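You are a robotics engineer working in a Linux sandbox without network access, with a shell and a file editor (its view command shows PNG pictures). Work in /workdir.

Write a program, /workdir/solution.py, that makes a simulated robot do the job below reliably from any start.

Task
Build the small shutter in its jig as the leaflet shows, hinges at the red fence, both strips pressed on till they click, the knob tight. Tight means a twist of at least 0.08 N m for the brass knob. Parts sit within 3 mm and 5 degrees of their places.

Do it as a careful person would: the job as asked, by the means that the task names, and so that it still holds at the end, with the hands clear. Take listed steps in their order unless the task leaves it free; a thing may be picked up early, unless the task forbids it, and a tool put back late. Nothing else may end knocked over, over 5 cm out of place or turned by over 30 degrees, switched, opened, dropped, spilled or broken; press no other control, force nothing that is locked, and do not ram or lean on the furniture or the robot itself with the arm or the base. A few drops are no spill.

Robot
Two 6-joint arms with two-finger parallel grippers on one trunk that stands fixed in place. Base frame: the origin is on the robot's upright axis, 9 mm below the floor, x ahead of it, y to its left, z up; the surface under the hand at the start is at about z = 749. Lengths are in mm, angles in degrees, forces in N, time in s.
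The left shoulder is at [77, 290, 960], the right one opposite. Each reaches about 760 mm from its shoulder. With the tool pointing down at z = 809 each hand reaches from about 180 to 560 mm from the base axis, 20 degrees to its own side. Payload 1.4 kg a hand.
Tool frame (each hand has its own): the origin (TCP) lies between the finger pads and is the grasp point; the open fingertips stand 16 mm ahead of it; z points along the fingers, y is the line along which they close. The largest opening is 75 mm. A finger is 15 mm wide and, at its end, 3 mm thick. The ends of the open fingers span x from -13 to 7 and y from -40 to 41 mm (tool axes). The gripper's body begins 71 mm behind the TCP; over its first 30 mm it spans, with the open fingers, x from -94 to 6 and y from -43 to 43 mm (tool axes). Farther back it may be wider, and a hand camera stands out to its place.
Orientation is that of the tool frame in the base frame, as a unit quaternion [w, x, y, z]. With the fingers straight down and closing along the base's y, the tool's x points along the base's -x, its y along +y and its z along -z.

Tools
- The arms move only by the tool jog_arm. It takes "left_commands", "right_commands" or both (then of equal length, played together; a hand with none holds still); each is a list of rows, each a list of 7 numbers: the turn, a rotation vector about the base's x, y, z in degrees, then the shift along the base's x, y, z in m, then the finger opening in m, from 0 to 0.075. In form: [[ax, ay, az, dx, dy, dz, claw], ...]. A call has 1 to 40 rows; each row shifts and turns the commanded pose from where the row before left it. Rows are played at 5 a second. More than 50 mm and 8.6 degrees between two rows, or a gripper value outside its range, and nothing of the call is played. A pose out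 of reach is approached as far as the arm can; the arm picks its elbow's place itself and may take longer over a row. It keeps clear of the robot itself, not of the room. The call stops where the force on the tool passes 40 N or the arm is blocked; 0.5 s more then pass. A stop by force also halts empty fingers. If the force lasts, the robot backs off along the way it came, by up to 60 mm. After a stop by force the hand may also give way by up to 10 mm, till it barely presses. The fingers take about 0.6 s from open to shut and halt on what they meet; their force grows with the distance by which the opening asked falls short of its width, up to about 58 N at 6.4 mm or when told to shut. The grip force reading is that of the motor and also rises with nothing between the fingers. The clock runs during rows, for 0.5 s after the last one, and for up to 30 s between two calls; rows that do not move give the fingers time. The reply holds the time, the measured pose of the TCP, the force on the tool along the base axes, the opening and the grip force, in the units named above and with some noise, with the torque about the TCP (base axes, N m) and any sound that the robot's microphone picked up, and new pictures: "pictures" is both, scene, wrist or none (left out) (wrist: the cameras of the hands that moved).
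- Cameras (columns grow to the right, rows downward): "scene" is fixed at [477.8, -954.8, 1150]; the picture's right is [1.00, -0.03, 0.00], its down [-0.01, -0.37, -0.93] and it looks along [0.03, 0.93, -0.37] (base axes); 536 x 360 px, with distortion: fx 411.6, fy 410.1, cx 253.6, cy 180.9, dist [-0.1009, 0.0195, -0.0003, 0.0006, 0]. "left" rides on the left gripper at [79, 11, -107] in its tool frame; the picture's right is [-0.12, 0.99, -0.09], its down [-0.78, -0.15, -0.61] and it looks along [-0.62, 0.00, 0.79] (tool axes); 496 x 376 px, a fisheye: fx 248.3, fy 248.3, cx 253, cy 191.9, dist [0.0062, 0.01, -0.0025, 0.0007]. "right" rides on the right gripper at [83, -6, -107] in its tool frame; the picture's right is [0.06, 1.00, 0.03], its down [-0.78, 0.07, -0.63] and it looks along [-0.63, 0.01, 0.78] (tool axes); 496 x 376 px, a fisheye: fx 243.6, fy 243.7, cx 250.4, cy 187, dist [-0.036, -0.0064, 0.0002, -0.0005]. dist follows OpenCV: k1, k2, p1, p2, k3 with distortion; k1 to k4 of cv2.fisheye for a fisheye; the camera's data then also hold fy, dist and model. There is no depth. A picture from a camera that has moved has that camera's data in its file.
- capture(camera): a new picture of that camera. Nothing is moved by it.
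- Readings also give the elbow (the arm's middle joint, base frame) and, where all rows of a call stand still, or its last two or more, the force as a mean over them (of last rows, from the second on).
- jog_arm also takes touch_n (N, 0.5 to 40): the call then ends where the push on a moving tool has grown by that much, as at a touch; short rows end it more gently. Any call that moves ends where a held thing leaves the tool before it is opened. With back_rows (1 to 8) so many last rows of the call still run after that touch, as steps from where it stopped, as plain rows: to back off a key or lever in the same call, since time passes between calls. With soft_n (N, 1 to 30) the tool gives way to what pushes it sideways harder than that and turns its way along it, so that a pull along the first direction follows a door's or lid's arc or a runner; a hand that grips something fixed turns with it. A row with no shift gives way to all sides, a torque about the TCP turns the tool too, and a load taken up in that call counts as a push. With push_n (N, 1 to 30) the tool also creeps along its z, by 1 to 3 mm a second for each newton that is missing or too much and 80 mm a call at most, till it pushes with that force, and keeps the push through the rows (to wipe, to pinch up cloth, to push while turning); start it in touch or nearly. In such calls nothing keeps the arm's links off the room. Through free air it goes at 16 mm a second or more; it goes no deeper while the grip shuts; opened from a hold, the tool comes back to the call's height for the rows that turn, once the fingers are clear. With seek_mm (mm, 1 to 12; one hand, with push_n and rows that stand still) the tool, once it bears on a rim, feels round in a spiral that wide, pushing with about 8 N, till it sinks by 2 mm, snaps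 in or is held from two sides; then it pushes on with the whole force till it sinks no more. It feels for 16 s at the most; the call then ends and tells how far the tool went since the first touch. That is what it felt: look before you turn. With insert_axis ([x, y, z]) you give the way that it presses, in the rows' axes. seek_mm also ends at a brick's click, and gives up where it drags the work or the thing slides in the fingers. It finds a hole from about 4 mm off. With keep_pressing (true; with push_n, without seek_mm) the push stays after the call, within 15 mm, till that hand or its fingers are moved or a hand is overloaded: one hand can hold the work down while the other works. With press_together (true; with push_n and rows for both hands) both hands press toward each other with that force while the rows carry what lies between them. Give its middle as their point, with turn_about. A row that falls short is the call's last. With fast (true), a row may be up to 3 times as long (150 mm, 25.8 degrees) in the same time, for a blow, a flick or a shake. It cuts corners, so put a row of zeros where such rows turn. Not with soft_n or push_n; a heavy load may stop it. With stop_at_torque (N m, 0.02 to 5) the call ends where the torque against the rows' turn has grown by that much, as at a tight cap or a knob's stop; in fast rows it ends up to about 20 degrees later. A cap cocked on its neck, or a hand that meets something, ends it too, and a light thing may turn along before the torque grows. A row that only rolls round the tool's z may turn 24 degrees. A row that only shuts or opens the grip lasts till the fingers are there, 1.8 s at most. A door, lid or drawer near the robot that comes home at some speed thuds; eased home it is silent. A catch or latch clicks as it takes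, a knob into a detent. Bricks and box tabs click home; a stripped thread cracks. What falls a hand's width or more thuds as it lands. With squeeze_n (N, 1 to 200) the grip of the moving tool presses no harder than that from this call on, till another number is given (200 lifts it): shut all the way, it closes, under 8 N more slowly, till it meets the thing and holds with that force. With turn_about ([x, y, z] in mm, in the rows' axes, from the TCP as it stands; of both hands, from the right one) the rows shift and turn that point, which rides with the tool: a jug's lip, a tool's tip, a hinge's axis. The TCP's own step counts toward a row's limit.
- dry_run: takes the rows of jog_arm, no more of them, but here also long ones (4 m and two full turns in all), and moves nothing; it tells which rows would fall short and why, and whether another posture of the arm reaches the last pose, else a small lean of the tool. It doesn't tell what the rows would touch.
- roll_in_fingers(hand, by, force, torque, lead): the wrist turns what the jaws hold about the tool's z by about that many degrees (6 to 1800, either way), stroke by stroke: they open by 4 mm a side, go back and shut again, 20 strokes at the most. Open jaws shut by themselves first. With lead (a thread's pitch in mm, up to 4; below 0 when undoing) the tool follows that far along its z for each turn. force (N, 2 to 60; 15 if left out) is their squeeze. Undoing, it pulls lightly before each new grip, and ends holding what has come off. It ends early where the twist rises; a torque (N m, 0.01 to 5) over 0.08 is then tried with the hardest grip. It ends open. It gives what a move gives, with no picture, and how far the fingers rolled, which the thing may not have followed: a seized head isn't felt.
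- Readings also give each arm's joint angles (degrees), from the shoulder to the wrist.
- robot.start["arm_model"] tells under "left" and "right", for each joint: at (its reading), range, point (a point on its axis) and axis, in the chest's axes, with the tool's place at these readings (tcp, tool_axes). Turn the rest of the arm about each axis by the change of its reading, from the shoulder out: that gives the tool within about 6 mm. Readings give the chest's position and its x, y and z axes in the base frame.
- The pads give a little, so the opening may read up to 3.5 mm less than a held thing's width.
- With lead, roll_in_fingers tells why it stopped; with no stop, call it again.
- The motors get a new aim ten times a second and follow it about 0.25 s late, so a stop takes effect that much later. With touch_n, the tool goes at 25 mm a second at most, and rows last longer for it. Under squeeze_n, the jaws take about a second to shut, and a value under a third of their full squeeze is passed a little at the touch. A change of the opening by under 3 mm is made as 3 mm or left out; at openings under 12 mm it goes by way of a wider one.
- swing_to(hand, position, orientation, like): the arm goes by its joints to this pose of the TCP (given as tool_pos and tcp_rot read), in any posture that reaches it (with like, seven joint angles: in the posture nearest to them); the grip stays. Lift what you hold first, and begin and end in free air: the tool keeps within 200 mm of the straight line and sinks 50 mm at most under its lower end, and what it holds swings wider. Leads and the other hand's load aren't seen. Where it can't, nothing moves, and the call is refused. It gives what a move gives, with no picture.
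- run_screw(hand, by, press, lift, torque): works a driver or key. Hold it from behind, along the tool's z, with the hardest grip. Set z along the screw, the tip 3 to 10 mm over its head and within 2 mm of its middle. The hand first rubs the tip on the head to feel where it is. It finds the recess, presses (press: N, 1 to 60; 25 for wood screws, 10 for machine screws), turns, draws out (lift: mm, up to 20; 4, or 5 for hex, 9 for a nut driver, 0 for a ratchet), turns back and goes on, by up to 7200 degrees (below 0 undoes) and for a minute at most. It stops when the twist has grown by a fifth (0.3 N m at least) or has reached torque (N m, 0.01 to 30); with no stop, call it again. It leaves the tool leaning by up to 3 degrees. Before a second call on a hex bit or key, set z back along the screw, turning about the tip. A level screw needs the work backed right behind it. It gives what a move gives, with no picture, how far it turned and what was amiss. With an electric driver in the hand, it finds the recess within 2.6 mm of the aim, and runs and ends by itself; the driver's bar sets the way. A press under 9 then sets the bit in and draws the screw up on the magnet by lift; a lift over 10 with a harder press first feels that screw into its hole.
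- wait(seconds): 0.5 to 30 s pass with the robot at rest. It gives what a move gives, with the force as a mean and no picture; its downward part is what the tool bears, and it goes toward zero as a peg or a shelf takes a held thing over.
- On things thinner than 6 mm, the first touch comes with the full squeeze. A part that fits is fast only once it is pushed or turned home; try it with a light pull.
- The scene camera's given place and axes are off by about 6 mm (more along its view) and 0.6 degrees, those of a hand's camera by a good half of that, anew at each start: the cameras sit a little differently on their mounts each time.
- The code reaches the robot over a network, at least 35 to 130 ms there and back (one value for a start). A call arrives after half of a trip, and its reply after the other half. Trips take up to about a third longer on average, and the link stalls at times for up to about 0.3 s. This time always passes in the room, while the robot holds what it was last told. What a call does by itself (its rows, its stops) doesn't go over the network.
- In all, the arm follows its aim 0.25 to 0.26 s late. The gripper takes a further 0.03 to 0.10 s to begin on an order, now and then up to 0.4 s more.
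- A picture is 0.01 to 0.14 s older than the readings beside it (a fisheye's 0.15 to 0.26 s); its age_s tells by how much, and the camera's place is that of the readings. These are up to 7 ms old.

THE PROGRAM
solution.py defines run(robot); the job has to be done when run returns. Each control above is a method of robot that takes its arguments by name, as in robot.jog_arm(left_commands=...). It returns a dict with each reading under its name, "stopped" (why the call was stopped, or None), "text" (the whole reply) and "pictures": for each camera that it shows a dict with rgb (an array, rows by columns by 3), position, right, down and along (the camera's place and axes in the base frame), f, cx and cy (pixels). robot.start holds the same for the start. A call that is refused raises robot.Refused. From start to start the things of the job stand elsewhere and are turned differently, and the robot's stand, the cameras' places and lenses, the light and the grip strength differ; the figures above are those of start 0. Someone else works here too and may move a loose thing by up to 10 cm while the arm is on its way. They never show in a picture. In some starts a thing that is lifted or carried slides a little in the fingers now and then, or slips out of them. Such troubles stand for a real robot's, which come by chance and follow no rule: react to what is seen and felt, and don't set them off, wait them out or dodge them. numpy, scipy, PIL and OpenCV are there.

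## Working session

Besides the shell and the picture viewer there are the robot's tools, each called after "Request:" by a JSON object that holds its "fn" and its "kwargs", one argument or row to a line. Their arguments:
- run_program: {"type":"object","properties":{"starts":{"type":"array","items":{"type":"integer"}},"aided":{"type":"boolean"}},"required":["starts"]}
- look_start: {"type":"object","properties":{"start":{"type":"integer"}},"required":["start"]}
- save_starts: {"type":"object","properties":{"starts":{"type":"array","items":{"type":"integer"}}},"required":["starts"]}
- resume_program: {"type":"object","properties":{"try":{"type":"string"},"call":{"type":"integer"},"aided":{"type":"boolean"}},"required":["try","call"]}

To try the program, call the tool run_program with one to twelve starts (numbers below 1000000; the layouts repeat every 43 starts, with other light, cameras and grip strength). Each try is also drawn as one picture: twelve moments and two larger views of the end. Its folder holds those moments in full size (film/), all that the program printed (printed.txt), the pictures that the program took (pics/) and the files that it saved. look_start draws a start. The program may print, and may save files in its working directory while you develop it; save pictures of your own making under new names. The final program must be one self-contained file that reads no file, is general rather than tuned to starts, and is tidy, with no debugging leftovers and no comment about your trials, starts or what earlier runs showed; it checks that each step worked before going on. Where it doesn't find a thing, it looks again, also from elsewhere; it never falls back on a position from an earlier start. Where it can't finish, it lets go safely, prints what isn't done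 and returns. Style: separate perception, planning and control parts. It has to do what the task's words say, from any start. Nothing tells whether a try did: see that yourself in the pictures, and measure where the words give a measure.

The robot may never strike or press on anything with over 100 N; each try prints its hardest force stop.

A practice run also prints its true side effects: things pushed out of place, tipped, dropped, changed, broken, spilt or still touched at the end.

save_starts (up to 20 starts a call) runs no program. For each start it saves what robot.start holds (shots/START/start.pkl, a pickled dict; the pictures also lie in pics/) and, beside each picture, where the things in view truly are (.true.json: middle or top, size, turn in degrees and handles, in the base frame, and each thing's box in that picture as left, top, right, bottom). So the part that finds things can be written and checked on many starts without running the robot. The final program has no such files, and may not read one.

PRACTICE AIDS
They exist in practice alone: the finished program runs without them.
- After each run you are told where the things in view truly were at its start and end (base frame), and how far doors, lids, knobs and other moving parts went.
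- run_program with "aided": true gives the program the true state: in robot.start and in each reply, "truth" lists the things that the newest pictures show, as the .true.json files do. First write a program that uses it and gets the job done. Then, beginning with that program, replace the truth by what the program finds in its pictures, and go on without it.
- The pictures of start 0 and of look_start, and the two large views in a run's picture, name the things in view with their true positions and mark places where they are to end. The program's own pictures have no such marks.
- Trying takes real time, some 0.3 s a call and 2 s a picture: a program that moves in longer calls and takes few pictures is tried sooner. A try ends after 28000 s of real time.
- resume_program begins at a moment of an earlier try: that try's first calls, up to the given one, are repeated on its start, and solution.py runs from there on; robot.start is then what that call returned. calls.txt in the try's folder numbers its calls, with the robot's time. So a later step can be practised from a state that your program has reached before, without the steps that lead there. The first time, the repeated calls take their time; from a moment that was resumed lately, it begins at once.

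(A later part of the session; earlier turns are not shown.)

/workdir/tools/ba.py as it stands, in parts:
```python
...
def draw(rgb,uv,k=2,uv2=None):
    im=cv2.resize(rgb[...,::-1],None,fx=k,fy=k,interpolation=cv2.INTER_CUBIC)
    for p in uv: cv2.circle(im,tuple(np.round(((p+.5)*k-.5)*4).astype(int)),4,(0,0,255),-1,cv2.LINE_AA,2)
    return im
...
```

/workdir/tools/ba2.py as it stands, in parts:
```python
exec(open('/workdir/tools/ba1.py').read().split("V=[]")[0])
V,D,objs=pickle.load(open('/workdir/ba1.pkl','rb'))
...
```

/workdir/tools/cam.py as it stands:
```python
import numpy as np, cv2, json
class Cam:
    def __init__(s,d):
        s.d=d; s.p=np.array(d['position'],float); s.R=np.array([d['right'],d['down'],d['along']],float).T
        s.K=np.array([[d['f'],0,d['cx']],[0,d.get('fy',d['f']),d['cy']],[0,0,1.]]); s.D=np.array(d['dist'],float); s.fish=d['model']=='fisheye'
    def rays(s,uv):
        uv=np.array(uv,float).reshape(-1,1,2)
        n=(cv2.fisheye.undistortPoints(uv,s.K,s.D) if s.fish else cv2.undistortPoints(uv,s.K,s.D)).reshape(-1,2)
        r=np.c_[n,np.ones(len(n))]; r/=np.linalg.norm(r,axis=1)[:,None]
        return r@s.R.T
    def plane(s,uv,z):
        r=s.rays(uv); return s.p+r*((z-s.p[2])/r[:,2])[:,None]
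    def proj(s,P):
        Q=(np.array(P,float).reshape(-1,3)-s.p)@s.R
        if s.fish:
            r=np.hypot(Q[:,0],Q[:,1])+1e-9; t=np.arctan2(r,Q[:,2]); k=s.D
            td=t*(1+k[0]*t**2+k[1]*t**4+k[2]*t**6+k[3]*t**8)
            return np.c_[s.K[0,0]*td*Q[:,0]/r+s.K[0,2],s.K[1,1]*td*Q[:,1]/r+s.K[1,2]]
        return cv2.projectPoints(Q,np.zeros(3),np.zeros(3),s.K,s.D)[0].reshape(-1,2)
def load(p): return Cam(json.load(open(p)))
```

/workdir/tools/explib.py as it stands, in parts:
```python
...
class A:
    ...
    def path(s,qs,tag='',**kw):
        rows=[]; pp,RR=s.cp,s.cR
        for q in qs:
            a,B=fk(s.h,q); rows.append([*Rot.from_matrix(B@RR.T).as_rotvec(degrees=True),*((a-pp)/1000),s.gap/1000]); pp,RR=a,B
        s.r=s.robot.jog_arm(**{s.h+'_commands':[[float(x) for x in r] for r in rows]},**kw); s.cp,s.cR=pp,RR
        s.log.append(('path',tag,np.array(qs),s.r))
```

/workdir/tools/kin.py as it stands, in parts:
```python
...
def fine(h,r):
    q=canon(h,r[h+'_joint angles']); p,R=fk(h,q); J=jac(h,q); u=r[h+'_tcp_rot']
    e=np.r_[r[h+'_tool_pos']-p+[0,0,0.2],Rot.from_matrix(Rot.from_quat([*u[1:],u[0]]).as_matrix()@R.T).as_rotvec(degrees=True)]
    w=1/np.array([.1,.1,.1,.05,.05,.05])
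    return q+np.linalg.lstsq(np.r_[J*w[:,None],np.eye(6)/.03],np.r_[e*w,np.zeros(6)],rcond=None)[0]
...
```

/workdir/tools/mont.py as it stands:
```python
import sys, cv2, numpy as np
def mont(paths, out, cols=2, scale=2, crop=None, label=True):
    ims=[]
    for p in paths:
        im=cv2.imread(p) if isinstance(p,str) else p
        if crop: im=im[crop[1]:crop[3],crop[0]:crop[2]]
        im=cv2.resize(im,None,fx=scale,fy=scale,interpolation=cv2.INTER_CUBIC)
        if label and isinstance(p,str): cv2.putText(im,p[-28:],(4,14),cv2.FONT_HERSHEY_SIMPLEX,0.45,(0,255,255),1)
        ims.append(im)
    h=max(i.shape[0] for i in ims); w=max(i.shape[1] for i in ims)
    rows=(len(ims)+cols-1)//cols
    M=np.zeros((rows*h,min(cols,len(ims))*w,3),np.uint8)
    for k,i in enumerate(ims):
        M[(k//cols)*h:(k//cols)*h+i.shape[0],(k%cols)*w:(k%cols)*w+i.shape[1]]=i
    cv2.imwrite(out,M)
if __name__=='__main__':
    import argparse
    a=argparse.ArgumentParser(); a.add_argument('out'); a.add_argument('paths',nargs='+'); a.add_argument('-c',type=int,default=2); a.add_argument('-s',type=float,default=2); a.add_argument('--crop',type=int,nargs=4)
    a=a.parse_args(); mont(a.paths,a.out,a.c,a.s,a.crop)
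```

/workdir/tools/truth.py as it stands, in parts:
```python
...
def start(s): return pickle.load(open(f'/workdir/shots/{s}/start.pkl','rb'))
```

View /workdir/view/a.png

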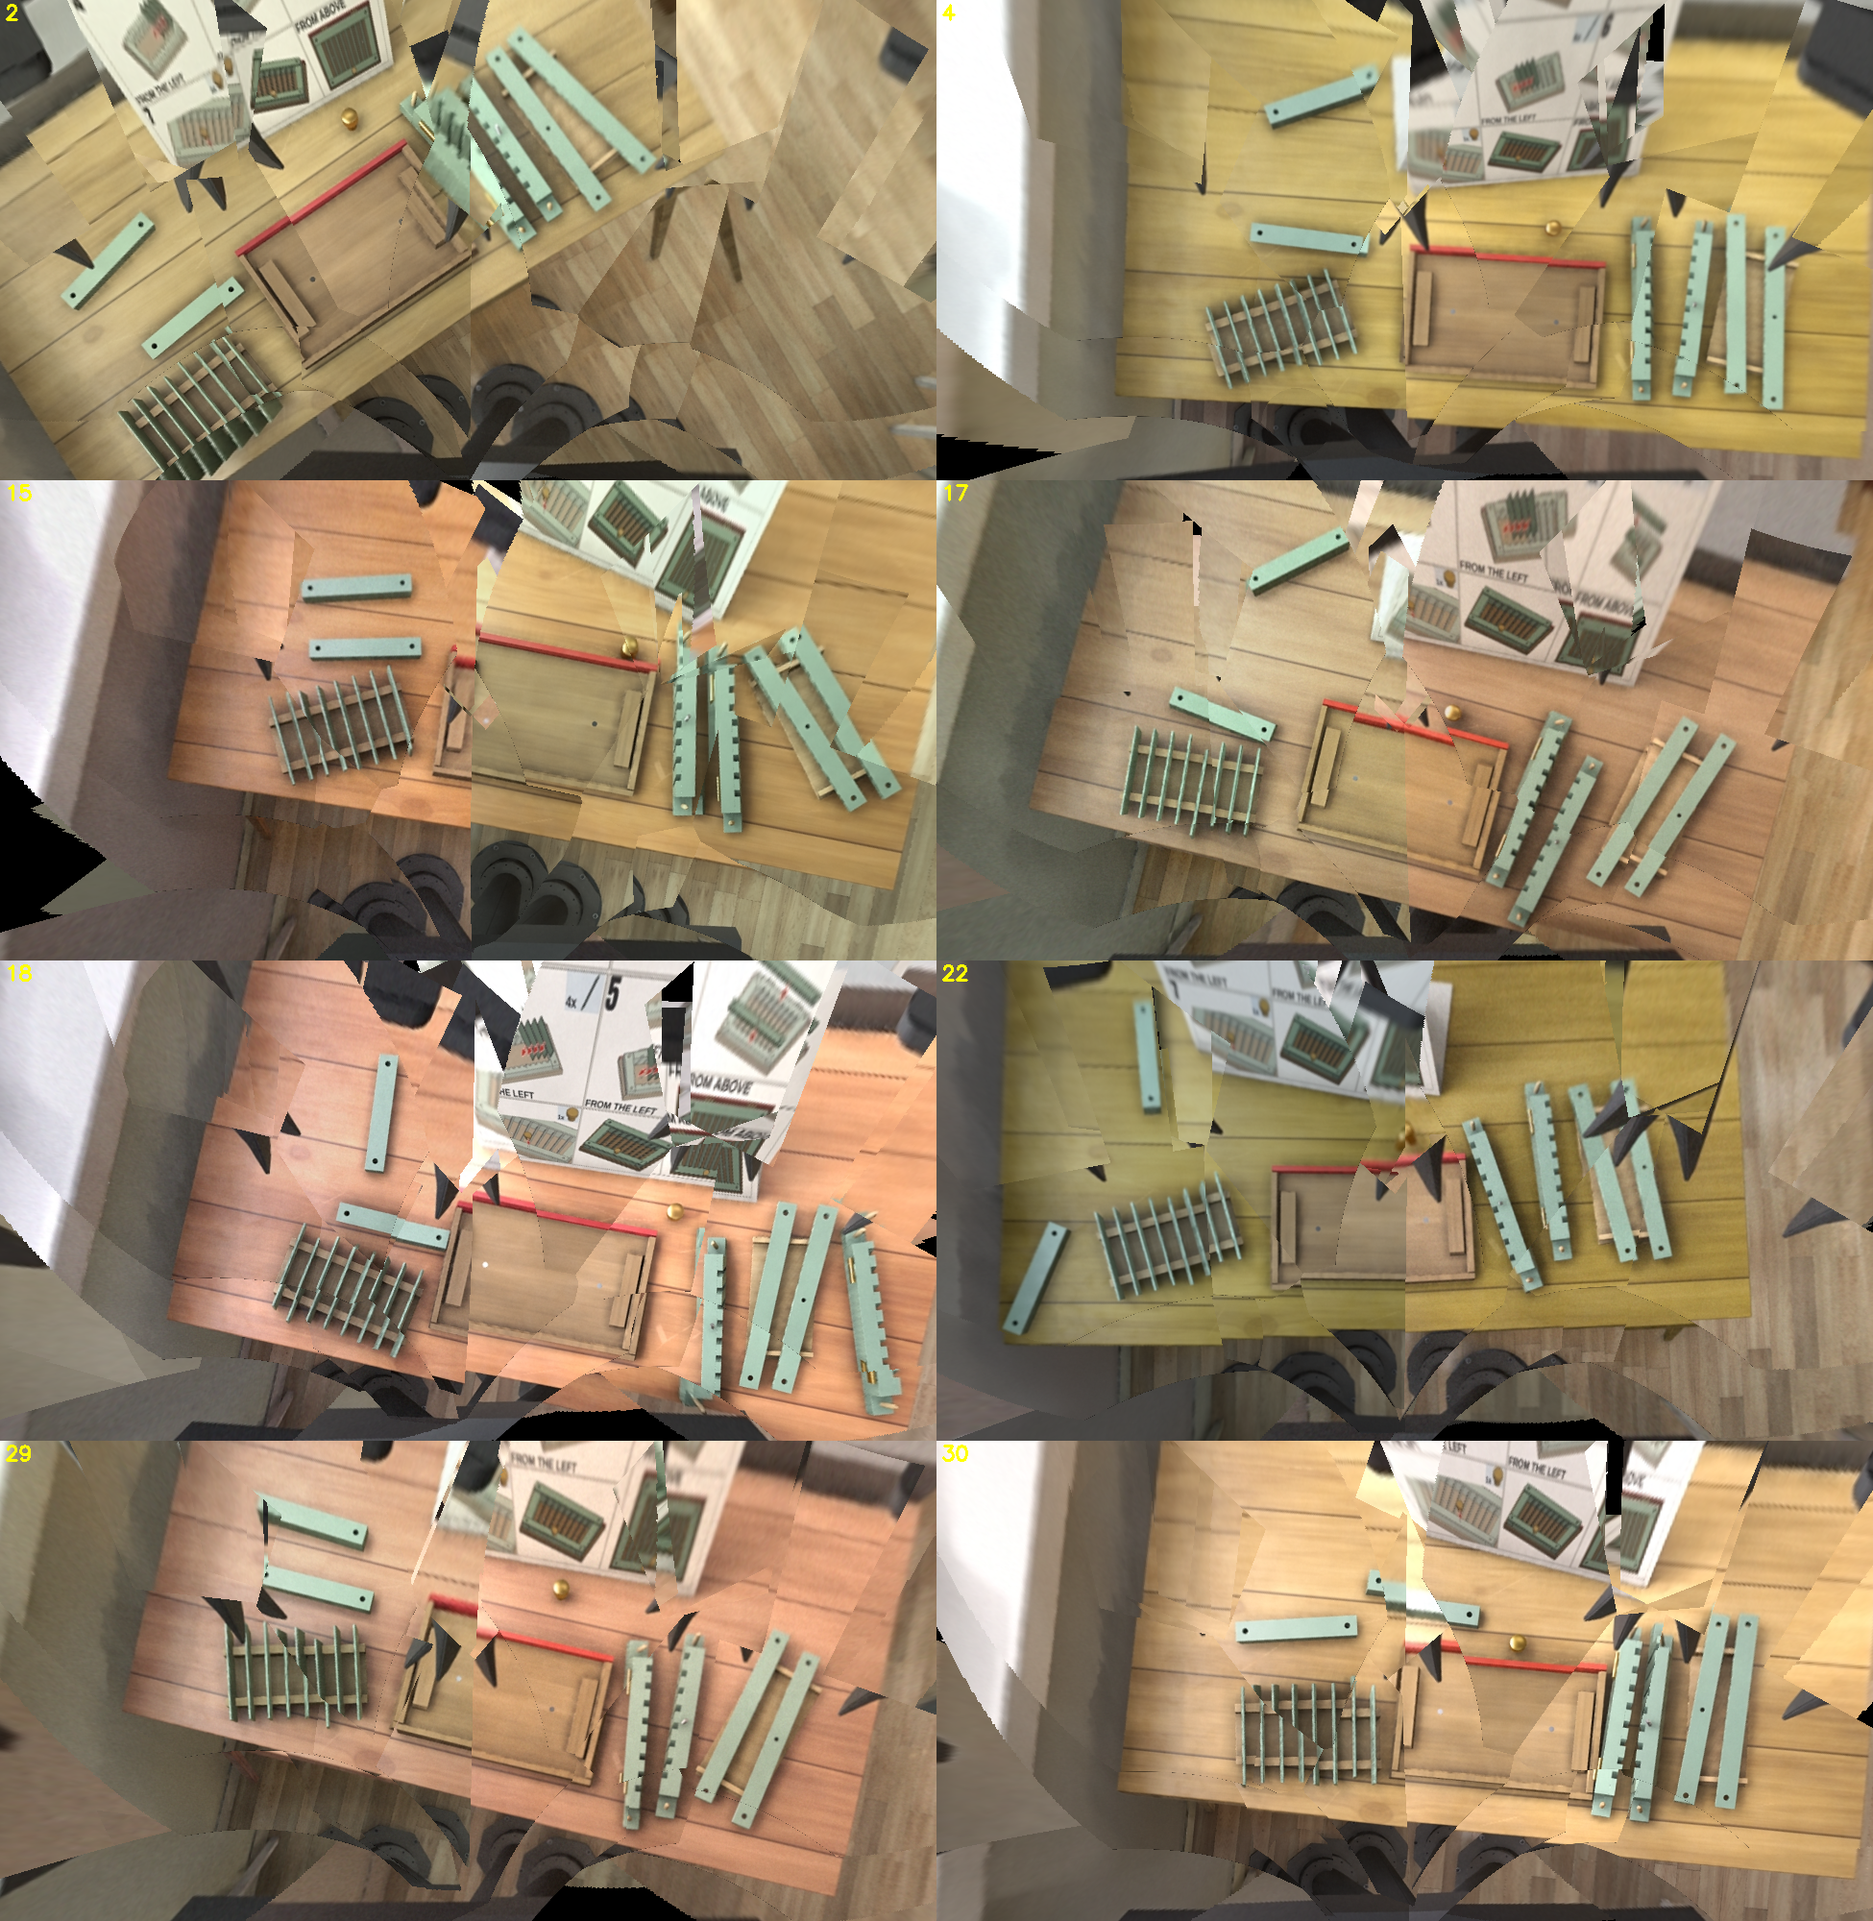

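View /workdir/view/b.png

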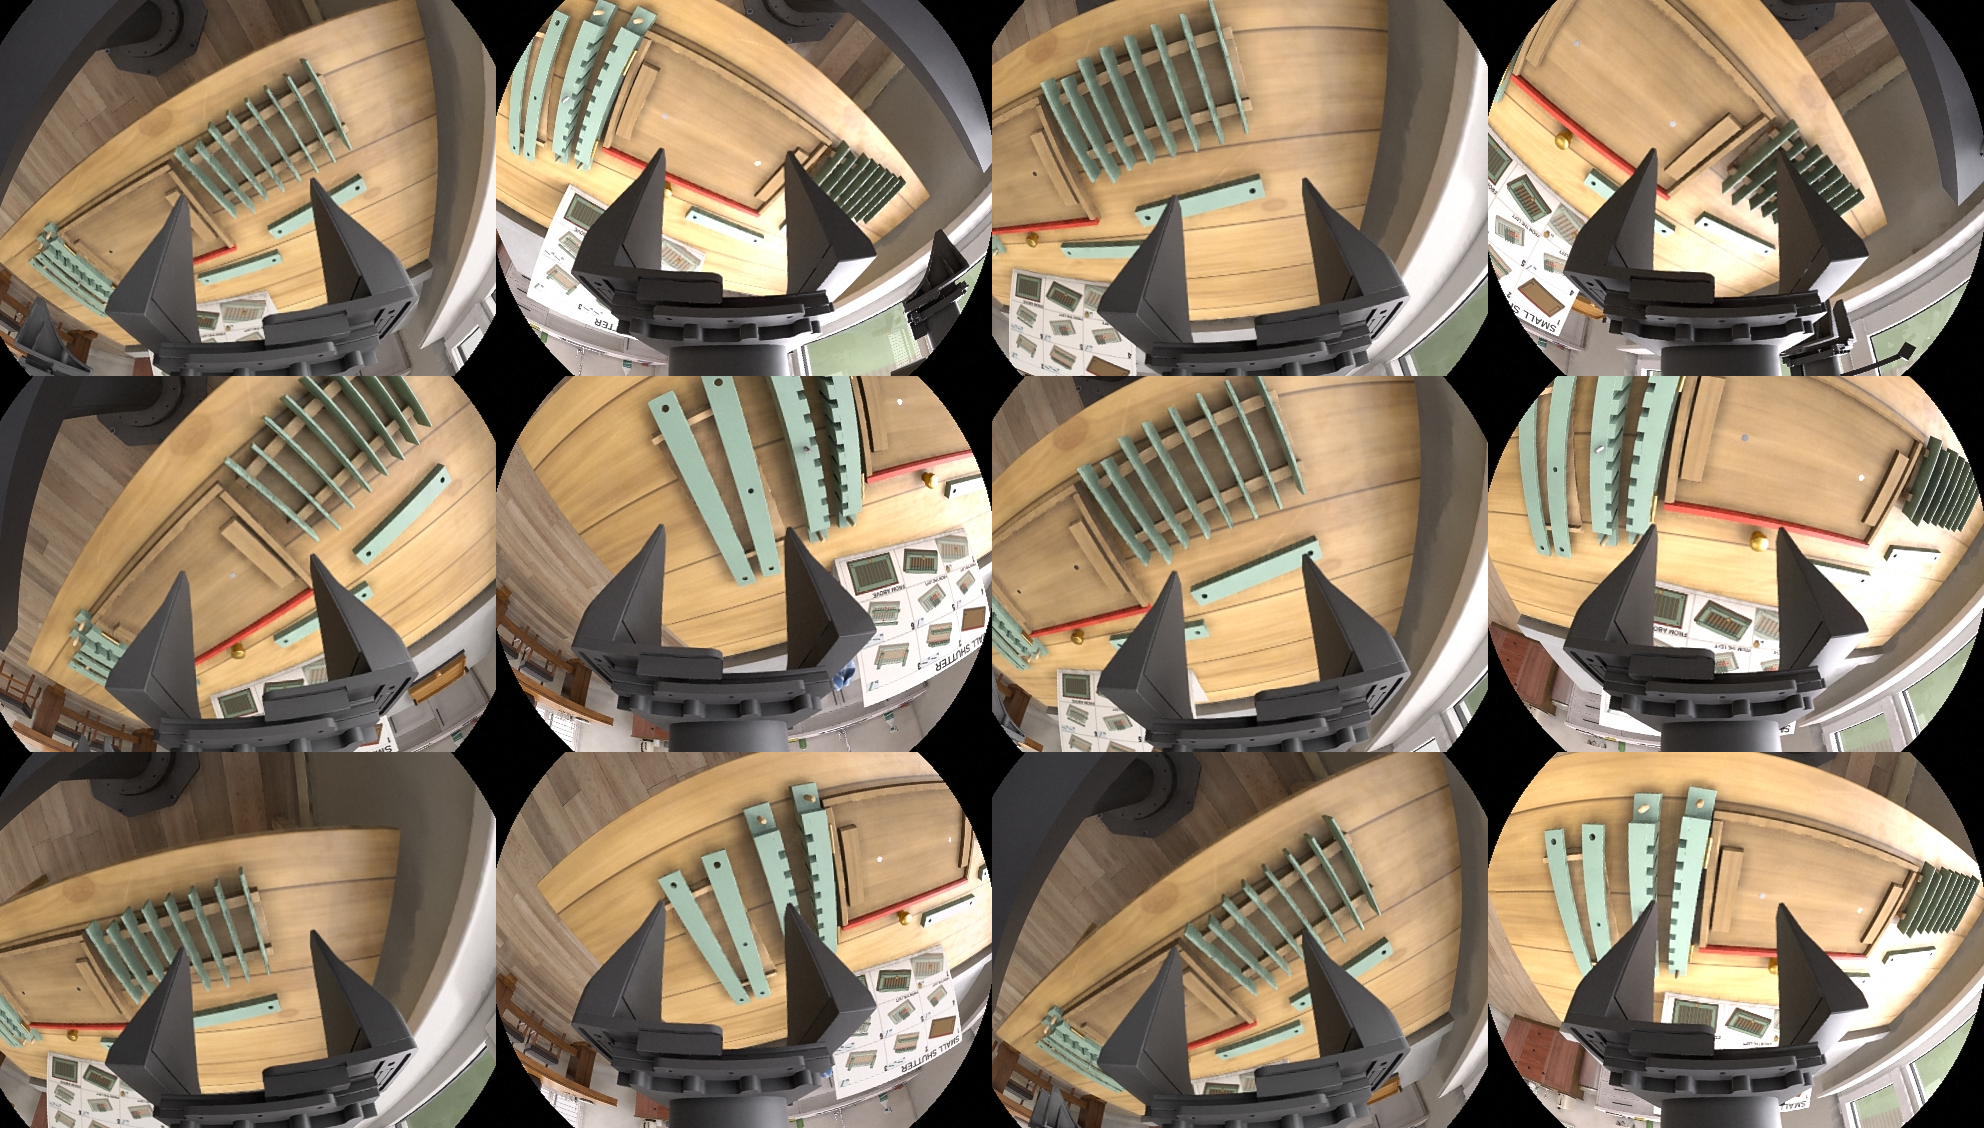

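```bash
cd /workdir && cat > /tmp/a.py <<'E'
import sys; sys.path.insert(0,'tools')
from kin import *; from mont import mont; from cam import Cam
import pickle,cv2
np.set_printoptions(precision=1,suppress=True,linewidth=150)
log=pickle.load(open('runs/009_start0/log.pkl','rb'))
def tc(e):
    h=e[1]; r=e[3]; c=Cam(e[4]['pictures'][h]); u=r[h+'_tcp_rot']; R=Rot.from_quat([*u[1:],u[0]]).as_matrix()
    c.p=R.T@(c.p-r[h+'_tool_pos']); c.R=R.T@c.R; return c,r[h+'_finger_gap']
S=[e for e in log if e[0]=='shot' and e[2]=='gap']
print([(e[1],tc(e)[1],tc(e)[0].p) for e in S])
Rr=[e for e in S if e[1]=='right']; (c,g0),(c2,g1)=tc(Rr[0]),tc(Rr[2])
pts={'tip':[(417,50),(936,83),(583,57),(774,68)],'tipback':[(430,100),(914,142),None,None],'kink':[(328,158),(1012,203),(515,178),(838,190)],'shoulder':[(110,372),(1240,440),(310,412),(1052,450)],
'baseout':[(42,518),None,(263,575),None],'baseoutR':[None,(1263,502),None,(1068,520)],'basein':[(215,495),(1118,520),None,(878,535)]}
for k,v in pts.items():
    A=[];b=[]
    for p,dy in zip(v,(-g0/2,g0/2,-g1/2,g1/2)):
        if p is None: continue
        r=c.rays([(np.array(p)+.5)/4-.5+[90,140]])[0]; o=c.p-[0,dy,0]; m=[1,np.sign(dy),1]; r=r*m;o=o*m
        M=np.eye(3)-np.outer(r,r); A.append(M); b.append(M@o)
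    x,res,*_=np.linalg.lstsq(np.vstack(A),np.hstack(b),rcond=None); print(k,x,np.sqrt(res))
ims=[(255*(e[4]['pictures'][e[1]]['rgb'][...,::-1]/255)**.55).astype('uint8') for e in (Rr[0],Rr[2],Rr[3],[e for e in S if e[1]=='left'][0])]
mont(ims,'view/a.png',2,2.8,(90,140,420,376))
E
python /tmp/a.py
```

```text
[('right', 75.0, array([  83.4,   -7. , -106.4])), ('right', 50.0, array([  83.2,   -7.1, -106.4])), ('right', 25.1, array([  83.1,   -7.1, -106. ])), ('right', 0.0, array([  83.2,   -6.8, -106.5])), ('left', 75.0, array([  78.7,   11.1, -107.7])), ('left', 50.0, array([  78.7,   11. , -107.7])), ('left', 25.1, array([  78.8,   11.1, -107.7])), ('left', 0.0, array([  78.6,   10.8, -107.8]))]
tip [ 5.9  2.6 20.4] [2.8]
tipback [-21.6   9.5  44.7] [1.3]
kink [ 3.1  9.7 -5.2] [3.]
shoulder [  8.4  24.6 -51.3] [1.4]
baseout [  6.8  25.3 -69.2] [0.5]
baseoutR [  9.8  23.7 -61.1] [0.1]
basein [ 10.8   4.3 -63.1] [2.1]
```

View /workdir/view/a.png

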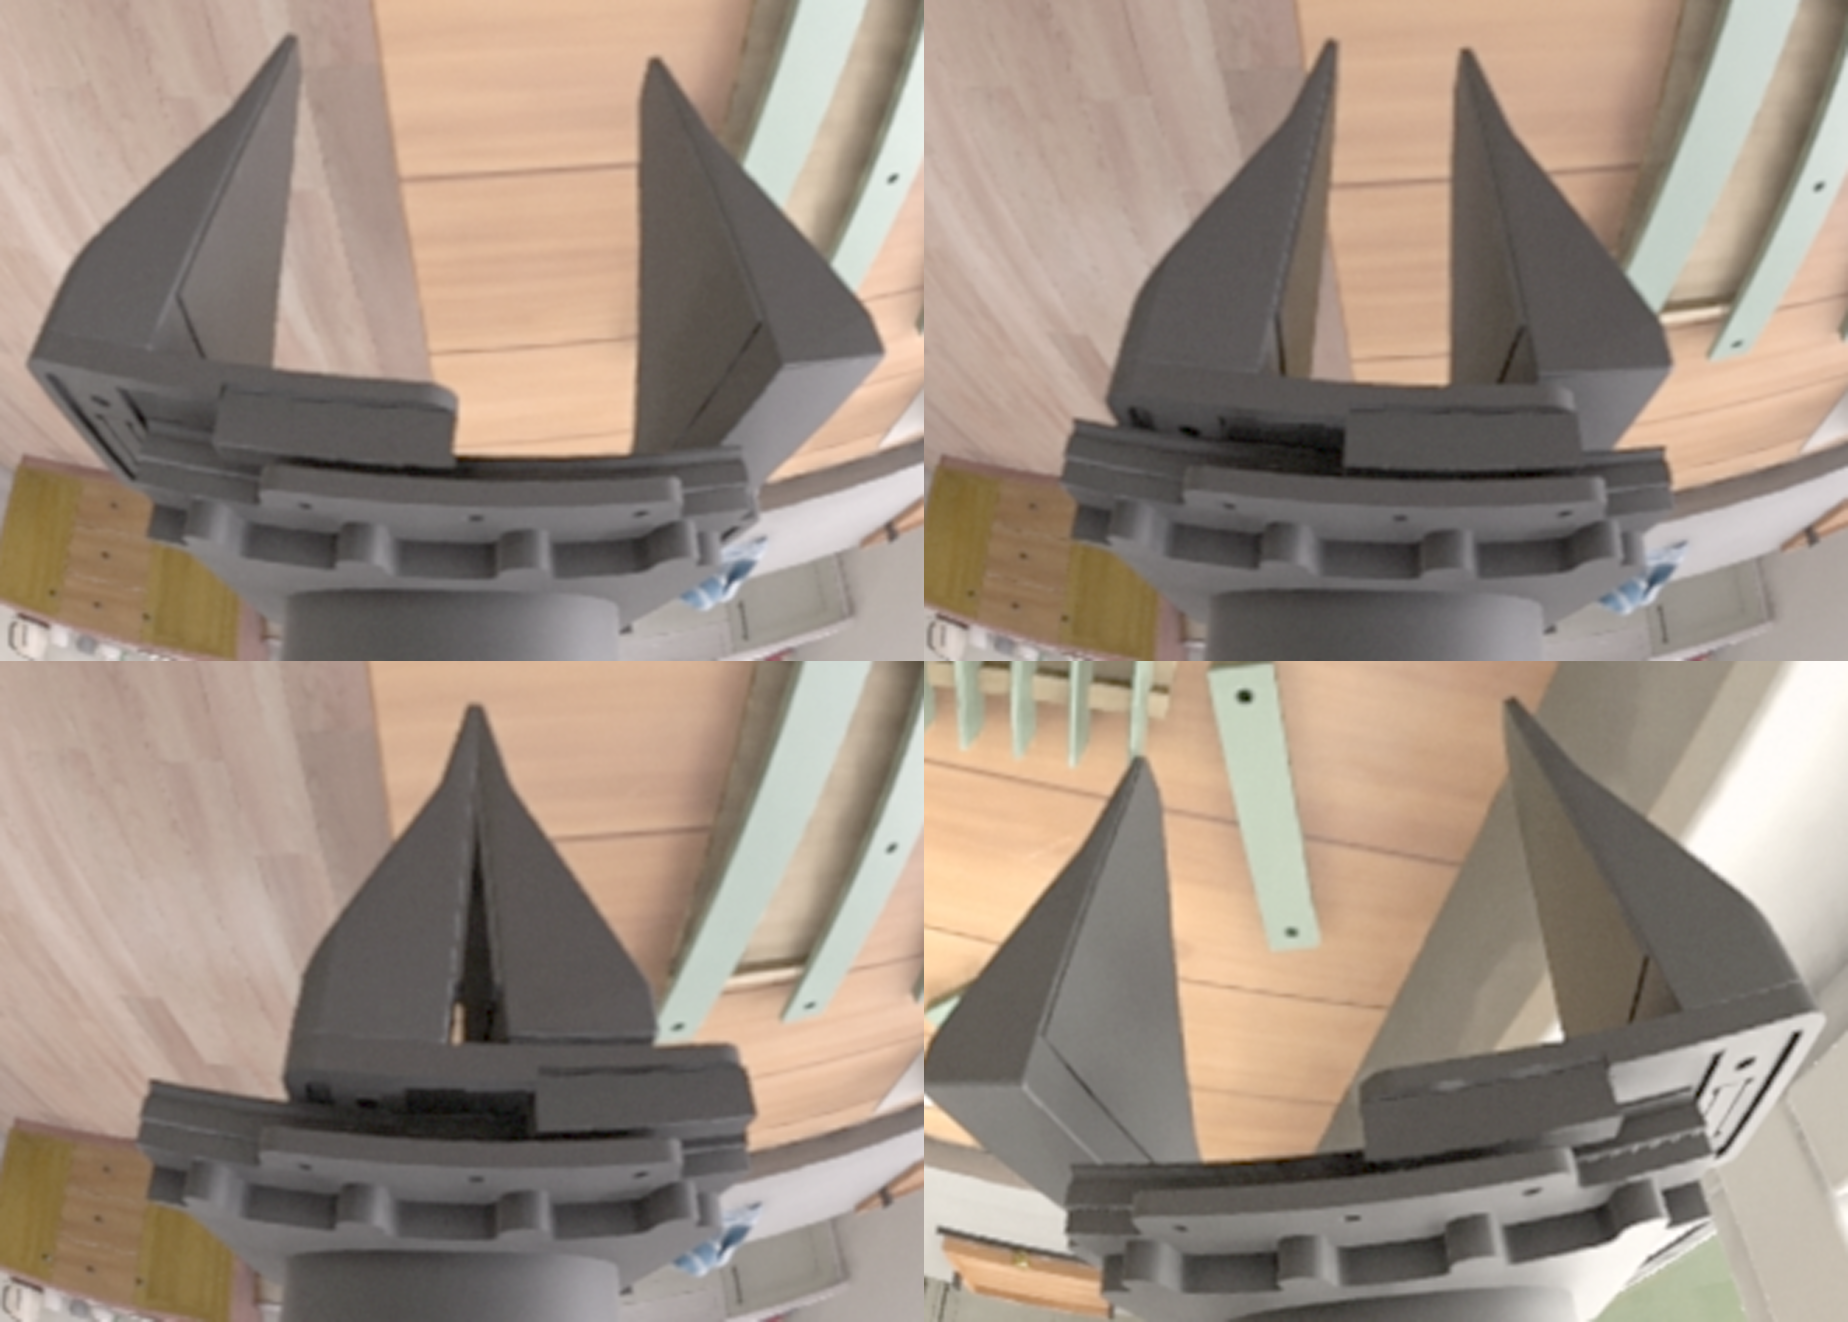

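```bash
cd /workdir && cat > /tmp/a.py <<'E'
import sys; sys.path.insert(0,'tools')
from ba import *; from mont import mont; from truth import *
np.set_printoptions(precision=2,suppress=True,linewidth=150)
V0=np.array([(7,23.5,-50),(4.5,16.5,-28),(2,9,-7),(0,3,17),(0,0,17),(-11,0,17),(-20,.7,5),(-50,2.5,-24)],float)
def pts(V):
    P=[];T=[]
    for a,b,n in zip(V[:-1],V[1:],(6,6,8,2,3,3,6)):
        u=(np.arange(n)+.5)/n if n>2 else np.array([.45,.55])
        P+=list(a+u[:,None]*(b-a)); T+=[(b-a)/np.linalg.norm(b-a)]*n
    P=np.array(P)+[0,37.5,0]; T=np.array(T); return np.r_[P,P*[1,-1,1]],np.r_[T,-T*[1,-1,1]]
S=[]
for s in list(range(46))+[86,87]:
    r=start(s)
    for h in('left','right'):
        c=Cam(r['pictures'][h]); u=r[h+'_tcp_rot']; R=Rot.from_quat([*u[1:],u[0]]).as_matrix(); c.p=R.T@(c.p-r[h+'_tool_pos']); c.R=R.T@c.R
        S.append(dict(c=c,rgb=r['pictures'][h]['rgb'],Y=cv2.GaussianBlur(r['pictures'][h]['rgb'].astype('f')@np.array([.6,.4,0],'f'),(0,0),.7),x=np.zeros(6),h=h))
def pr(c,x,P):
    return c.proj((P-c.p-x[:3])@Rot.from_rotvec(x[3:],degrees=True).as_matrix()+c.p)
def prof(v,P,T,rng):
    uv=pr(v['c'],v['x'],P); t=pr(v['c'],v['x'],P+.1*T)-uv; t/=np.linalg.norm(t,axis=1)[:,None]; n=np.c_[-t[:,1],t[:,0]]
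    u=np.arange(-rng,rng+.01,.25); Q=(uv[:,None]+u[:,None]*n[:,None]).astype('f'); p=cv2.remap(v['Y'],Q[...,0],Q[...,1],cv2.INTER_CUBIC)
    return uv,n,u[2:-2],p[:,4:]-p[:,:-4]
V=V0.copy(); P,T=pts(V)
for v in S:
    best=-1e9
    for a in range(-8,9,1):
        for b in range(-8,9,1):
            v['x'][:3]=a*v['c'].R[:,0]+b*v['c'].R[:,1]; sc=np.tanh(prof(v,P,T,1.5)[3].max(1)/15).sum()
            if sc>best: best,bx=sc,v['x'].copy()
    v['x']=bx
SP=np.array([2.5]*3+[.2]*3)
for it in range(14):
    sig=max(.6,2.5-.2*it); P,T=pts(V); dP=[(pts(V+.01*e.reshape(V.shape))[0]-P) for e in np.eye(V.size)]; m=V.size; N=m+6*len(S); H=np.zeros((N,N)); b=np.zeros(N); R=[]
    for i,v in enumerate(S):
        uv,n,u,g=prof(v,P,T,6); pk=(g>=np.roll(g,1,1))&(g>=np.roll(g,-1,1))&(g>3); k=(np.minimum(g,20)*pk*np.exp(-u**2/8/sig**2)).argmax(1); r=u[k]; w=pk[range(len(k)),k]/(1+(r/sig)**2)**2/.5**2
        J=np.array([((pr(v['c'],v['x'],P+d)-uv)*n).sum(1) for d in dP]+[((pr(v['c'],v['x']+.01*e,P)-uv)*n).sum(1) for e in np.eye(6)]).T*100
        ix=np.r_[:m,m+6*i:m+6*i+6]; H[np.ix_(ix,ix)]+=J.T@(J*w[:,None]); b[ix]+=J.T@(w*r); H[ix[m:],ix[m:]]+=1/SP**2; b[ix[m:]]-=v['x']/SP**2; v['uv']=uv; R.append(r)
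    H[range(m),range(m)]+=1/9; b[:m]+=(V0-V).ravel()/9
    d=np.linalg.solve(H,b); V+=d[:m].reshape(V.shape)
    for i,v in enumerate(S): v['x']+=d[m+6*i:][:6]
print(V); X=np.array([v['x'] for v in S]); print(X[::2].mean(0),X[1::2].mean(0),X.std(0),np.abs(X).max(0)); print(np.sort(np.linalg.norm(X[:,:3],axis=1))[::8]); R=np.abs(R); print(np.median(R),np.sort((R<.8).mean(1))[:10])
print('along view',np.array([v['x'][:3]@v['c'].R for v in S]).std(0))
C=np.array([[*v['c'].p,*v['c'].R[:,2]] for v in S]); print(C.min(0),C.max(0))
mont([draw(v['rgb'],v['uv'])[260:680,140:860] for v in S[:6]],'view/a.png',3,.8)
E
python /tmp/a.py
```

```text
[[  5.6   23.69 -49.9 ]
 [  5.29  15.38 -29.02]
 [  5.11   8.03 -10.94]
 [  5.01   3.17  16.96]
 [  3.83   0.98  17.67]
 [ -6.43   0.78  17.38]
 [-19.22   0.75   2.95]
 [-46.26   2.53 -27.35]]
[-0.16  0.23  1.04 -0.03 -0.01 -0.  ] [-0.14  0.81 -0.91 -0.04  0.01 -0.  ] [2.62 2.19 3.12 0.15 0.1  0.12] [6.94 6.08 7.76 0.43 0.24 0.31]
[1.03 1.99 2.34 2.85 3.21 3.59 4.05 4.73 5.15 5.59 6.01 7.32]
0.25 [0.87 0.87 0.9  0.91 0.91 0.91 0.91 0.93 0.93 0.94]
along view [2.16 2.16 3.47]
[  75.55  -15.04 -111.91   -0.68   -0.13    0.73] [  88.25   13.98 -103.89   -0.54    0.13    0.84]
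```

View /workdir/view/a.png

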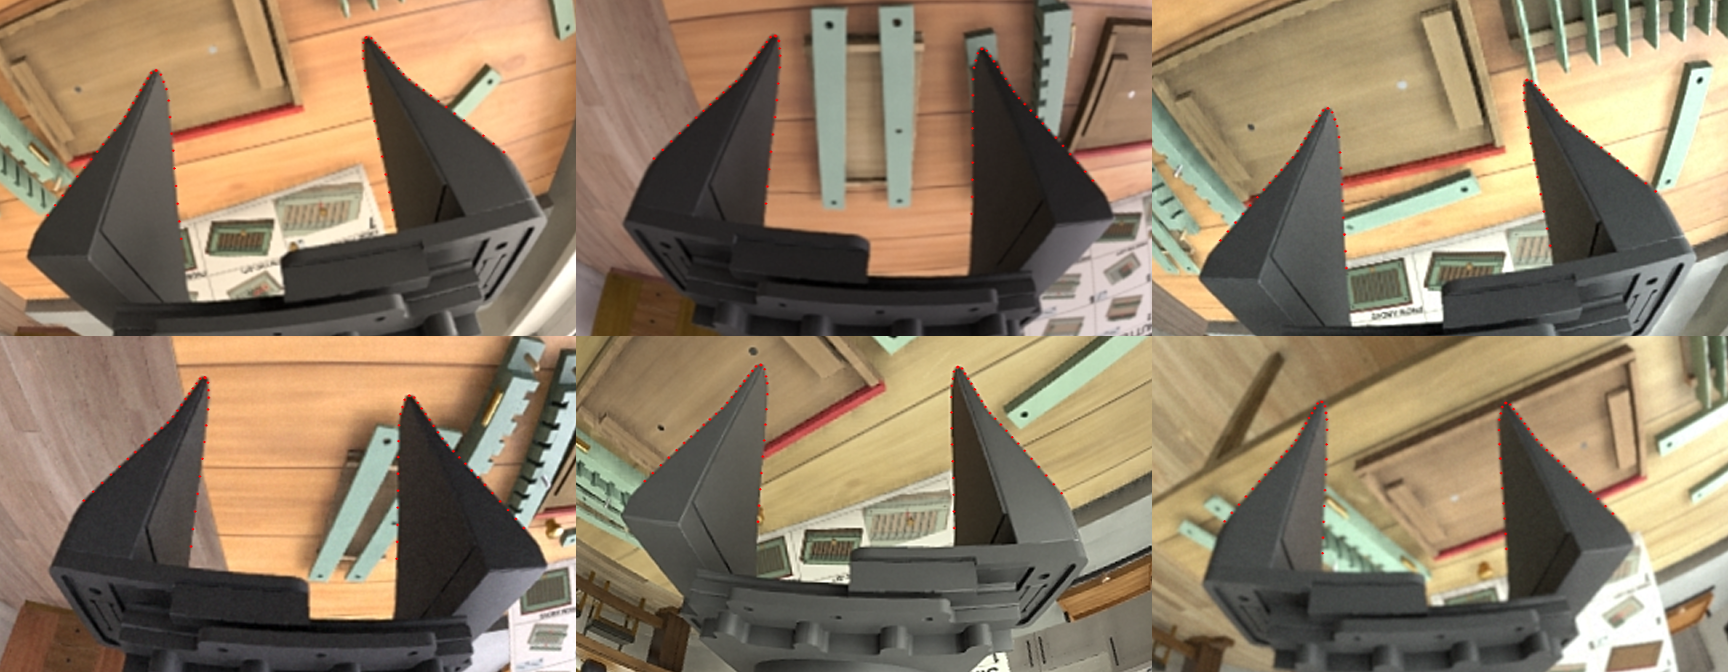

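```bash
mkdir -p /workdir/src && cd /workdir && cat > src/a_geometry.py <<'E'
"""Builds the small shutter in its jig: stiles, cross rails, slats, strips, knob.

Parts of this file: geometry, perception, planning, control, and the job itself.
Lengths are in mm and angles in degrees. A pose is a 4 x 4 matrix, a twist is a shift and a rotation vector.
"""
import itertools
from types import SimpleNamespace

import cv2
import numpy as np
from scipy.spatial import ConvexHull
from scipy.spatial.transform import Rotation

HANDS = ('left', 'right')
OTHER = {'left': 'right', 'right': 'left'}
OPEN = 75.0

# ======================================================================================================================
# Geometry: poses, the arms' kinematics and the shapes of things
# ======================================================================================================================


def shift(x=0.0, y=0.0, z=0.0):
    x, y, z = np.broadcast_arrays(x, y, z)
    pose = np.zeros(x.shape + (4, 4)) + np.eye(4)
    pose[..., 0, 3], pose[..., 1, 3], pose[..., 2, 3] = x, y, z
    return pose


def turn(axis, angle):
    angle = np.radians(angle)
    i, j = {'x': (1, 2), 'y': (2, 0), 'z': (0, 1)}[axis]
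    pose = np.zeros(np.shape(angle) + (4, 4)) + np.eye(4)
    pose[..., i, i] = pose[..., j, j] = np.cos(angle)
    pose[..., j, i] = np.sin(angle)
    pose[..., i, j] = -pose[..., j, i]
    return pose


def inv(pose):
    return np.linalg.inv(pose)


def norm(vectors):
    return np.linalg.norm(vectors, axis=-1)


def unit(vectors):
    return vectors / (norm(vectors)[..., None] + 1e-12)


def apply(pose, points):
    return np.asarray(points) @ pose[:3, :3].T + pose[:3, 3]


def from_twist(twist):
    pose = shift(*twist[:3])
    pose[:3, :3] = Rotation.from_rotvec(twist[3:], degrees=True).as_matrix()
    return pose


def to_twist(pose):
    return np.r_[pose[:3, 3], Rotation.from_matrix(pose[:3, :3]).as_rotvec(degrees=True)]


def adjoint(pose):
    """Carries a twist from a frame into that frame's parent."""
    matrix = np.zeros((6, 6))
    matrix[:3, :3] = matrix[3:, 3:] = pose[:3, :3]
    matrix[:3, 3:] = np.radians(np.cross(pose[:3, 3], pose[:3, :3].T).T)
    return matrix


SHOULDER = {'left': np.array([60.0, 300.0, 959.8]), 'right': np.array([60.0, -300.0, 959.8])}
SHOULDER_OUT, UPPER_ARM, FOREARM, ELBOW_OUT, WRIST = 20.0, 264.0, 245.0, 60.0, 73.7
TOOL = np.array([44.0, 0.0, 166.4])
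JOINT_AXES = 'zyyyxz'
LINKS = [shift(SHOULDER_OUT), shift(z=UPPER_ARM), shift(-ELBOW_OUT, 0, FOREARM), shift(z=WRIST), shift(), shift(*TOOL)]
JOINT_LOW = np.array([-100.0, -40.0, 22.0, -83.0, -83.0, -113.0])
JOINT_HIGH = np.array([100.0, 110.0, 138.0, 83.0, 83.0, 113.0])


def joint_frames(hand, joints):
    """The frames of the six joints and, last, of the tool."""
    frames = [shift(*SHOULDER[hand])]
    for k, axis in enumerate(JOINT_AXES):
        frames.append(frames[-1] @ turn(axis, joints[..., k]) @ LINKS[k])
    return frames


def forward(hand, joints):
    return joint_frames(hand, np.asarray(joints, float))[-1]


def backward(hand, tool):
    """Joint angles for one or many tool poses; NaN where the arm is too short."""
    wrist = tool[..., :3, 3] - tool[..., :3, :3] @ TOOL - SHOULDER[hand]
    swing = np.arctan2(wrist[..., 1], wrist[..., 0])
    axes = turn('z', -np.degrees(swing)) @ tool
    pitch = np.arctan2(axes[..., 0, 2], axes[..., 2, 2]) % (2 * np.pi)
    out = norm(wrist[..., :2]) - SHOULDER_OUT - WRIST * np.sin(pitch)
    up = wrist[..., 2] - WRIST * np.cos(pitch)
    lower = np.hypot(FOREARM, ELBOW_OUT)
    cosine = (out ** 2 + up ** 2 - UPPER_ARM ** 2 - lower ** 2) / (2 * UPPER_ARM * lower)
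    bend = np.arccos(np.where(np.abs(cosine) <= 1, cosine, np.nan))
    lift = np.arctan2(out, up) - np.arctan2(lower * np.sin(bend), UPPER_ARM + lower * cosine)
    elbow = bend + np.arctan2(ELBOW_OUT, FOREARM)
    side = np.arcsin(np.clip(-axes[..., 1, 2], -1, 1))
    roll = np.arctan2(axes[..., 1, 0], axes[..., 1, 1])
    return np.degrees(np.stack([swing, lift, elbow, pitch - lift - elbow, side, roll], -1))


def joint_room(joints):
    """Degrees left to the nearest joint limit; below zero for a posture that the arm can't take."""
    return np.nan_to_num(np.minimum(joints - JOINT_LOW, JOINT_HIGH - joints).min(-1), nan=-99.0)


def joint_twists(frames):
    """The twist in the base frame that one degree of each joint makes."""
    return np.array([adjoint(frame)[:, 3 + 'xyz'.index(axis)] for frame, axis in zip(frames, JOINT_AXES)]).T


def weight_torques(frames):
    """Roughly the torque in N m that the arm's own weight puts on each joint."""
    at = np.array([frame[:3, 3] for frame in frames])
    centres = np.vstack([(at[1:4] + at[2:5]) / 2, apply(frames[6], [[-44, 0, -136], [-30, 0, -90]])])
    weights = 9.81e-3 * np.array([1.2, 1.0, 0.45, 0.4, 0.8])
    torques = np.zeros(6)
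    for k in range(1, 6):
        lever = weights[k - 1:] @ (centres[k - 1:] - at[k])
        torques[k] = frames[k][:2, 'xyz'.index(JOINT_AXES[k])] @ [-lever[1], lever[0]]
    return torques


WOOD, GREEN, RED, BRASS, STEEL, PAPER, DARK = range(7)
LIGHTNESS = np.array([0.0, 0.15, -0.3, 0.0, 0.0, 0.3, -1.5])
COOLNESS = np.array([-0.4, 0.12, -1.0, -0.6, 0.0, -0.03, 0.0])


class Shape:
    """A union of convex pieces, with sample points along the edges that a camera can see."""

    def __init__(self, half=(0, 0, 0)):
        self.half = np.array(half, float)
        self.corners, self.faces, self.material, self.creased, self.samples = [], [], [], [], []

    def hull(self, corners, material, creased=True):
        corners = np.array(list(corners), float)
        self.corners.append(corners)
        self.faces.append(np.unique(ConvexHull(corners).equations.round(5), axis=0))
        self.material.append(material)
        self.creased.append(creased)

    def box(self, xs, ys, zs, material, creased=True):
        self.hull(itertools.product(xs, ys, zs), material, creased)

    def line(self, start, end, radius=0.0, material=-1):
        """Sample rows: point, tangent, radius of a rounded edge, material to one side (for holes), length."""
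        start, end = np.array(start, float), np.array(end, float)
        length = norm(end - start)
        count = max(1, int(length / np.clip(length / 8, 3, 7)))
        points = start + np.outer((np.arange(count) + 0.5) / count, end - start)
        return np.c_[points, np.tile([*unit(end - start), radius, material, length], (count, 1))]

    def rounded(self, start, end, radius):
        self.samples += [self.line(start, end, radius), self.line(end, start, radius)]

    def rod(self, start, end, radius, material, outlined=True):
        across = np.linalg.svd([np.subtract(end, start)])[2][1:]
        ring = radius * turn('z', np.arange(8) * 45.0)[:, :2, 0] @ across
        self.hull(np.vstack([ring + start, ring + end]), material, creased=False)
        if outlined:
            self.rounded(start, end, radius)

    def hole(self, x, radius):
        for ring, z in itertools.product(turn('z', np.arange(10) * 36.0), (0, 2 * self.half[2])):
            tangent = ring[:3, 1] if z else -ring[:3, 1]
            self.samples.append([[*(ring[:3, 0] * radius + [x, 0, z]), *-tangent, 0, DARK, 2 * radius]])

    def finish(self):
        """Finds the creases and puts the origin in the middle of the main body."""
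        most = max(len(faces) for faces in self.faces)
        self.planes = np.array([np.resize(faces, (most, 4)) for faces in self.faces], np.float32)
        for corners, faces in itertools.compress(zip(self.corners, self.faces), self.creased):
            for one, two in itertools.combinations(faces, 2):
                ends = corners[np.abs(np.c_[corners, np.ones(len(corners))] @ np.c_[one, two]).max(1) < 0.01]
                if len(ends) == 2:
                    rows = self.line(*ends)
                    for a, b in ((one[:3], two[:3]), (two[:3], one[:3])):
                        beyond = 0.3 * unit(b - (a @ b) * a) - 0.03 * a
                        rows = rows[self.distance(rows[:, :3] + beyond) > 0]
                    self.samples.append(rows)
        middle = np.array([0, 0, self.half[2]])
        self.samples = np.vstack(self.samples)
        self.samples[:, :3] -= middle
        self.corners = [corners - middle for corners in self.corners]
        self.planes[..., 3] += self.planes[..., :3] @ middle
        self.material = np.array(self.material)
        self.points = np.vstack(self.corners + [self.samples[:, :3]])
        self.low, self.high = self.points.min(0), self.points.max(0)
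        return self

    def distance(self, points):
        """Signed distance of points from the shape, a little short near corners."""
        return (self.planes[..., :3] @ points.T.astype(np.float32) + self.planes[..., 3:]).max(1).min(0)

    def cast(self, origin, rays):
        """Which of the rays hit the shape, how far along, on which piece and on a face with which normal."""
        rays = np.where(rays == 0, 1e-9, rays)
        ends = (np.array([self.low, self.high]) - origin)[:, None] / rays
        index = np.flatnonzero(np.maximum(ends.min(0).max(1), 0) < ends.max(0).min(1))
        rate = self.planes[..., :3] @ rays[index].T.astype(np.float32) + np.float32(1e-12)
        along = -(self.planes @ np.r_[origin, 1]).astype(np.float32)[..., None] / rate
        entries = np.where(rate < 0, along, -np.inf)
        entry = entries.max(1)
        entry[(entry < 0) | (entry > np.where(rate > 0, along, np.inf).min(1))] = np.inf
        hit = np.flatnonzero(np.isfinite(entry.min(0)))
        piece = entry.argmin(0)[hit]
        return index[hit], entry[piece, hit], piece, self.planes[piece, entries[piece, :, hit].argmax(1), :3]


# The kit at its nominal size. Long parts lie along their x. The jig's y points to the red fence.
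JIG_FLOOR, JIG_RIM = 10.0, 19.8
STILE_Y, STILE_TOP, LAP_TOP, DOWEL_X, DOWEL_TOP, STUD_TOP = 81.4, 29.8, 14.2, 138.65, 35.7, 45.5
SLOT_MOUTHS = -90.85 + 28.11 * np.arange(8)
SLOT_LEAN = 28.0
RACK_PITCH, RACK_FLOOR, REST_TOP = 30.0, 5.7, 13.0


def stile_shape(hinged):
    shape = Shape((155, 15.5, STILE_TOP / 2))
    inner = -1 if hinged else 1
    slotted = (6.7 * inner, 15.5 * inner)
    shape.box((-122.1, 122.1), (-15.5 * inner, slotted[0]), (0, STILE_TOP), GREEN)
    shape.box((-122.1, 122.1), slotted, (0, 3.5), GREEN)
    slope = np.tan(np.radians(SLOT_LEAN))
    walls = [[(-122.1, 3.5), (-122.1, STILE_TOP)]]
    for mouth, side in itertools.product(SLOT_MOUTHS, (-1, 1)):
        walls.append([(mouth + side * width - slope * depth, STILE_TOP - depth)
                      for width, depth in ((5.3, 0), (3.25, 5.5), (3.25, STILE_TOP - 3.5))])
    walls.append([(122.1, 3.5), (122.1, STILE_TOP)])
    for left, right in zip(walls[::2], walls[1::2]):
        shape.hull([(x, y, z) for x, z in left + right for y in slotted], GREEN)
    for end in (-1, 1):
        shape.box((122.1 * end, 155 * end), (-15.5, 15.5), (0, LAP_TOP), GREEN)
        shape.rod((DOWEL_X * end, 0, LAP_TOP), (DOWEL_X * end, 0, DOWEL_TOP - 1), 3.8, WOOD)
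        if hinged:
            shape.rod((62 * end, 18.5, 27), (103 * end, 18.5, 27), 3.0, BRASS, outlined=False)
            shape.box((62 * end, 103 * end), (15, 17), (12, 30.3), BRASS, creased=False)
    if not hinged:
        shape.rod((0, 0, STILE_TOP), (0, 0, STUD_TOP), 2.5, STEEL, outlined=False)
    return shape.finish()


def bar_shape(half, holes):
    shape = Shape(half)
    shape.box((-half[0], half[0]), (-half[1], half[1]), (0, 2 * half[2]), GREEN)
    for x, radius in holes:
        shape.hole(x, radius)
    return shape.finish()


def slat_shape():
    shape = Shape((73.6, 2.5, 14))
    arc = [(2.5 * np.cos(a), 11.5 + 2.5 * np.sin(a)) for a in np.radians([0, 40, 75, 105, 140, 180])]
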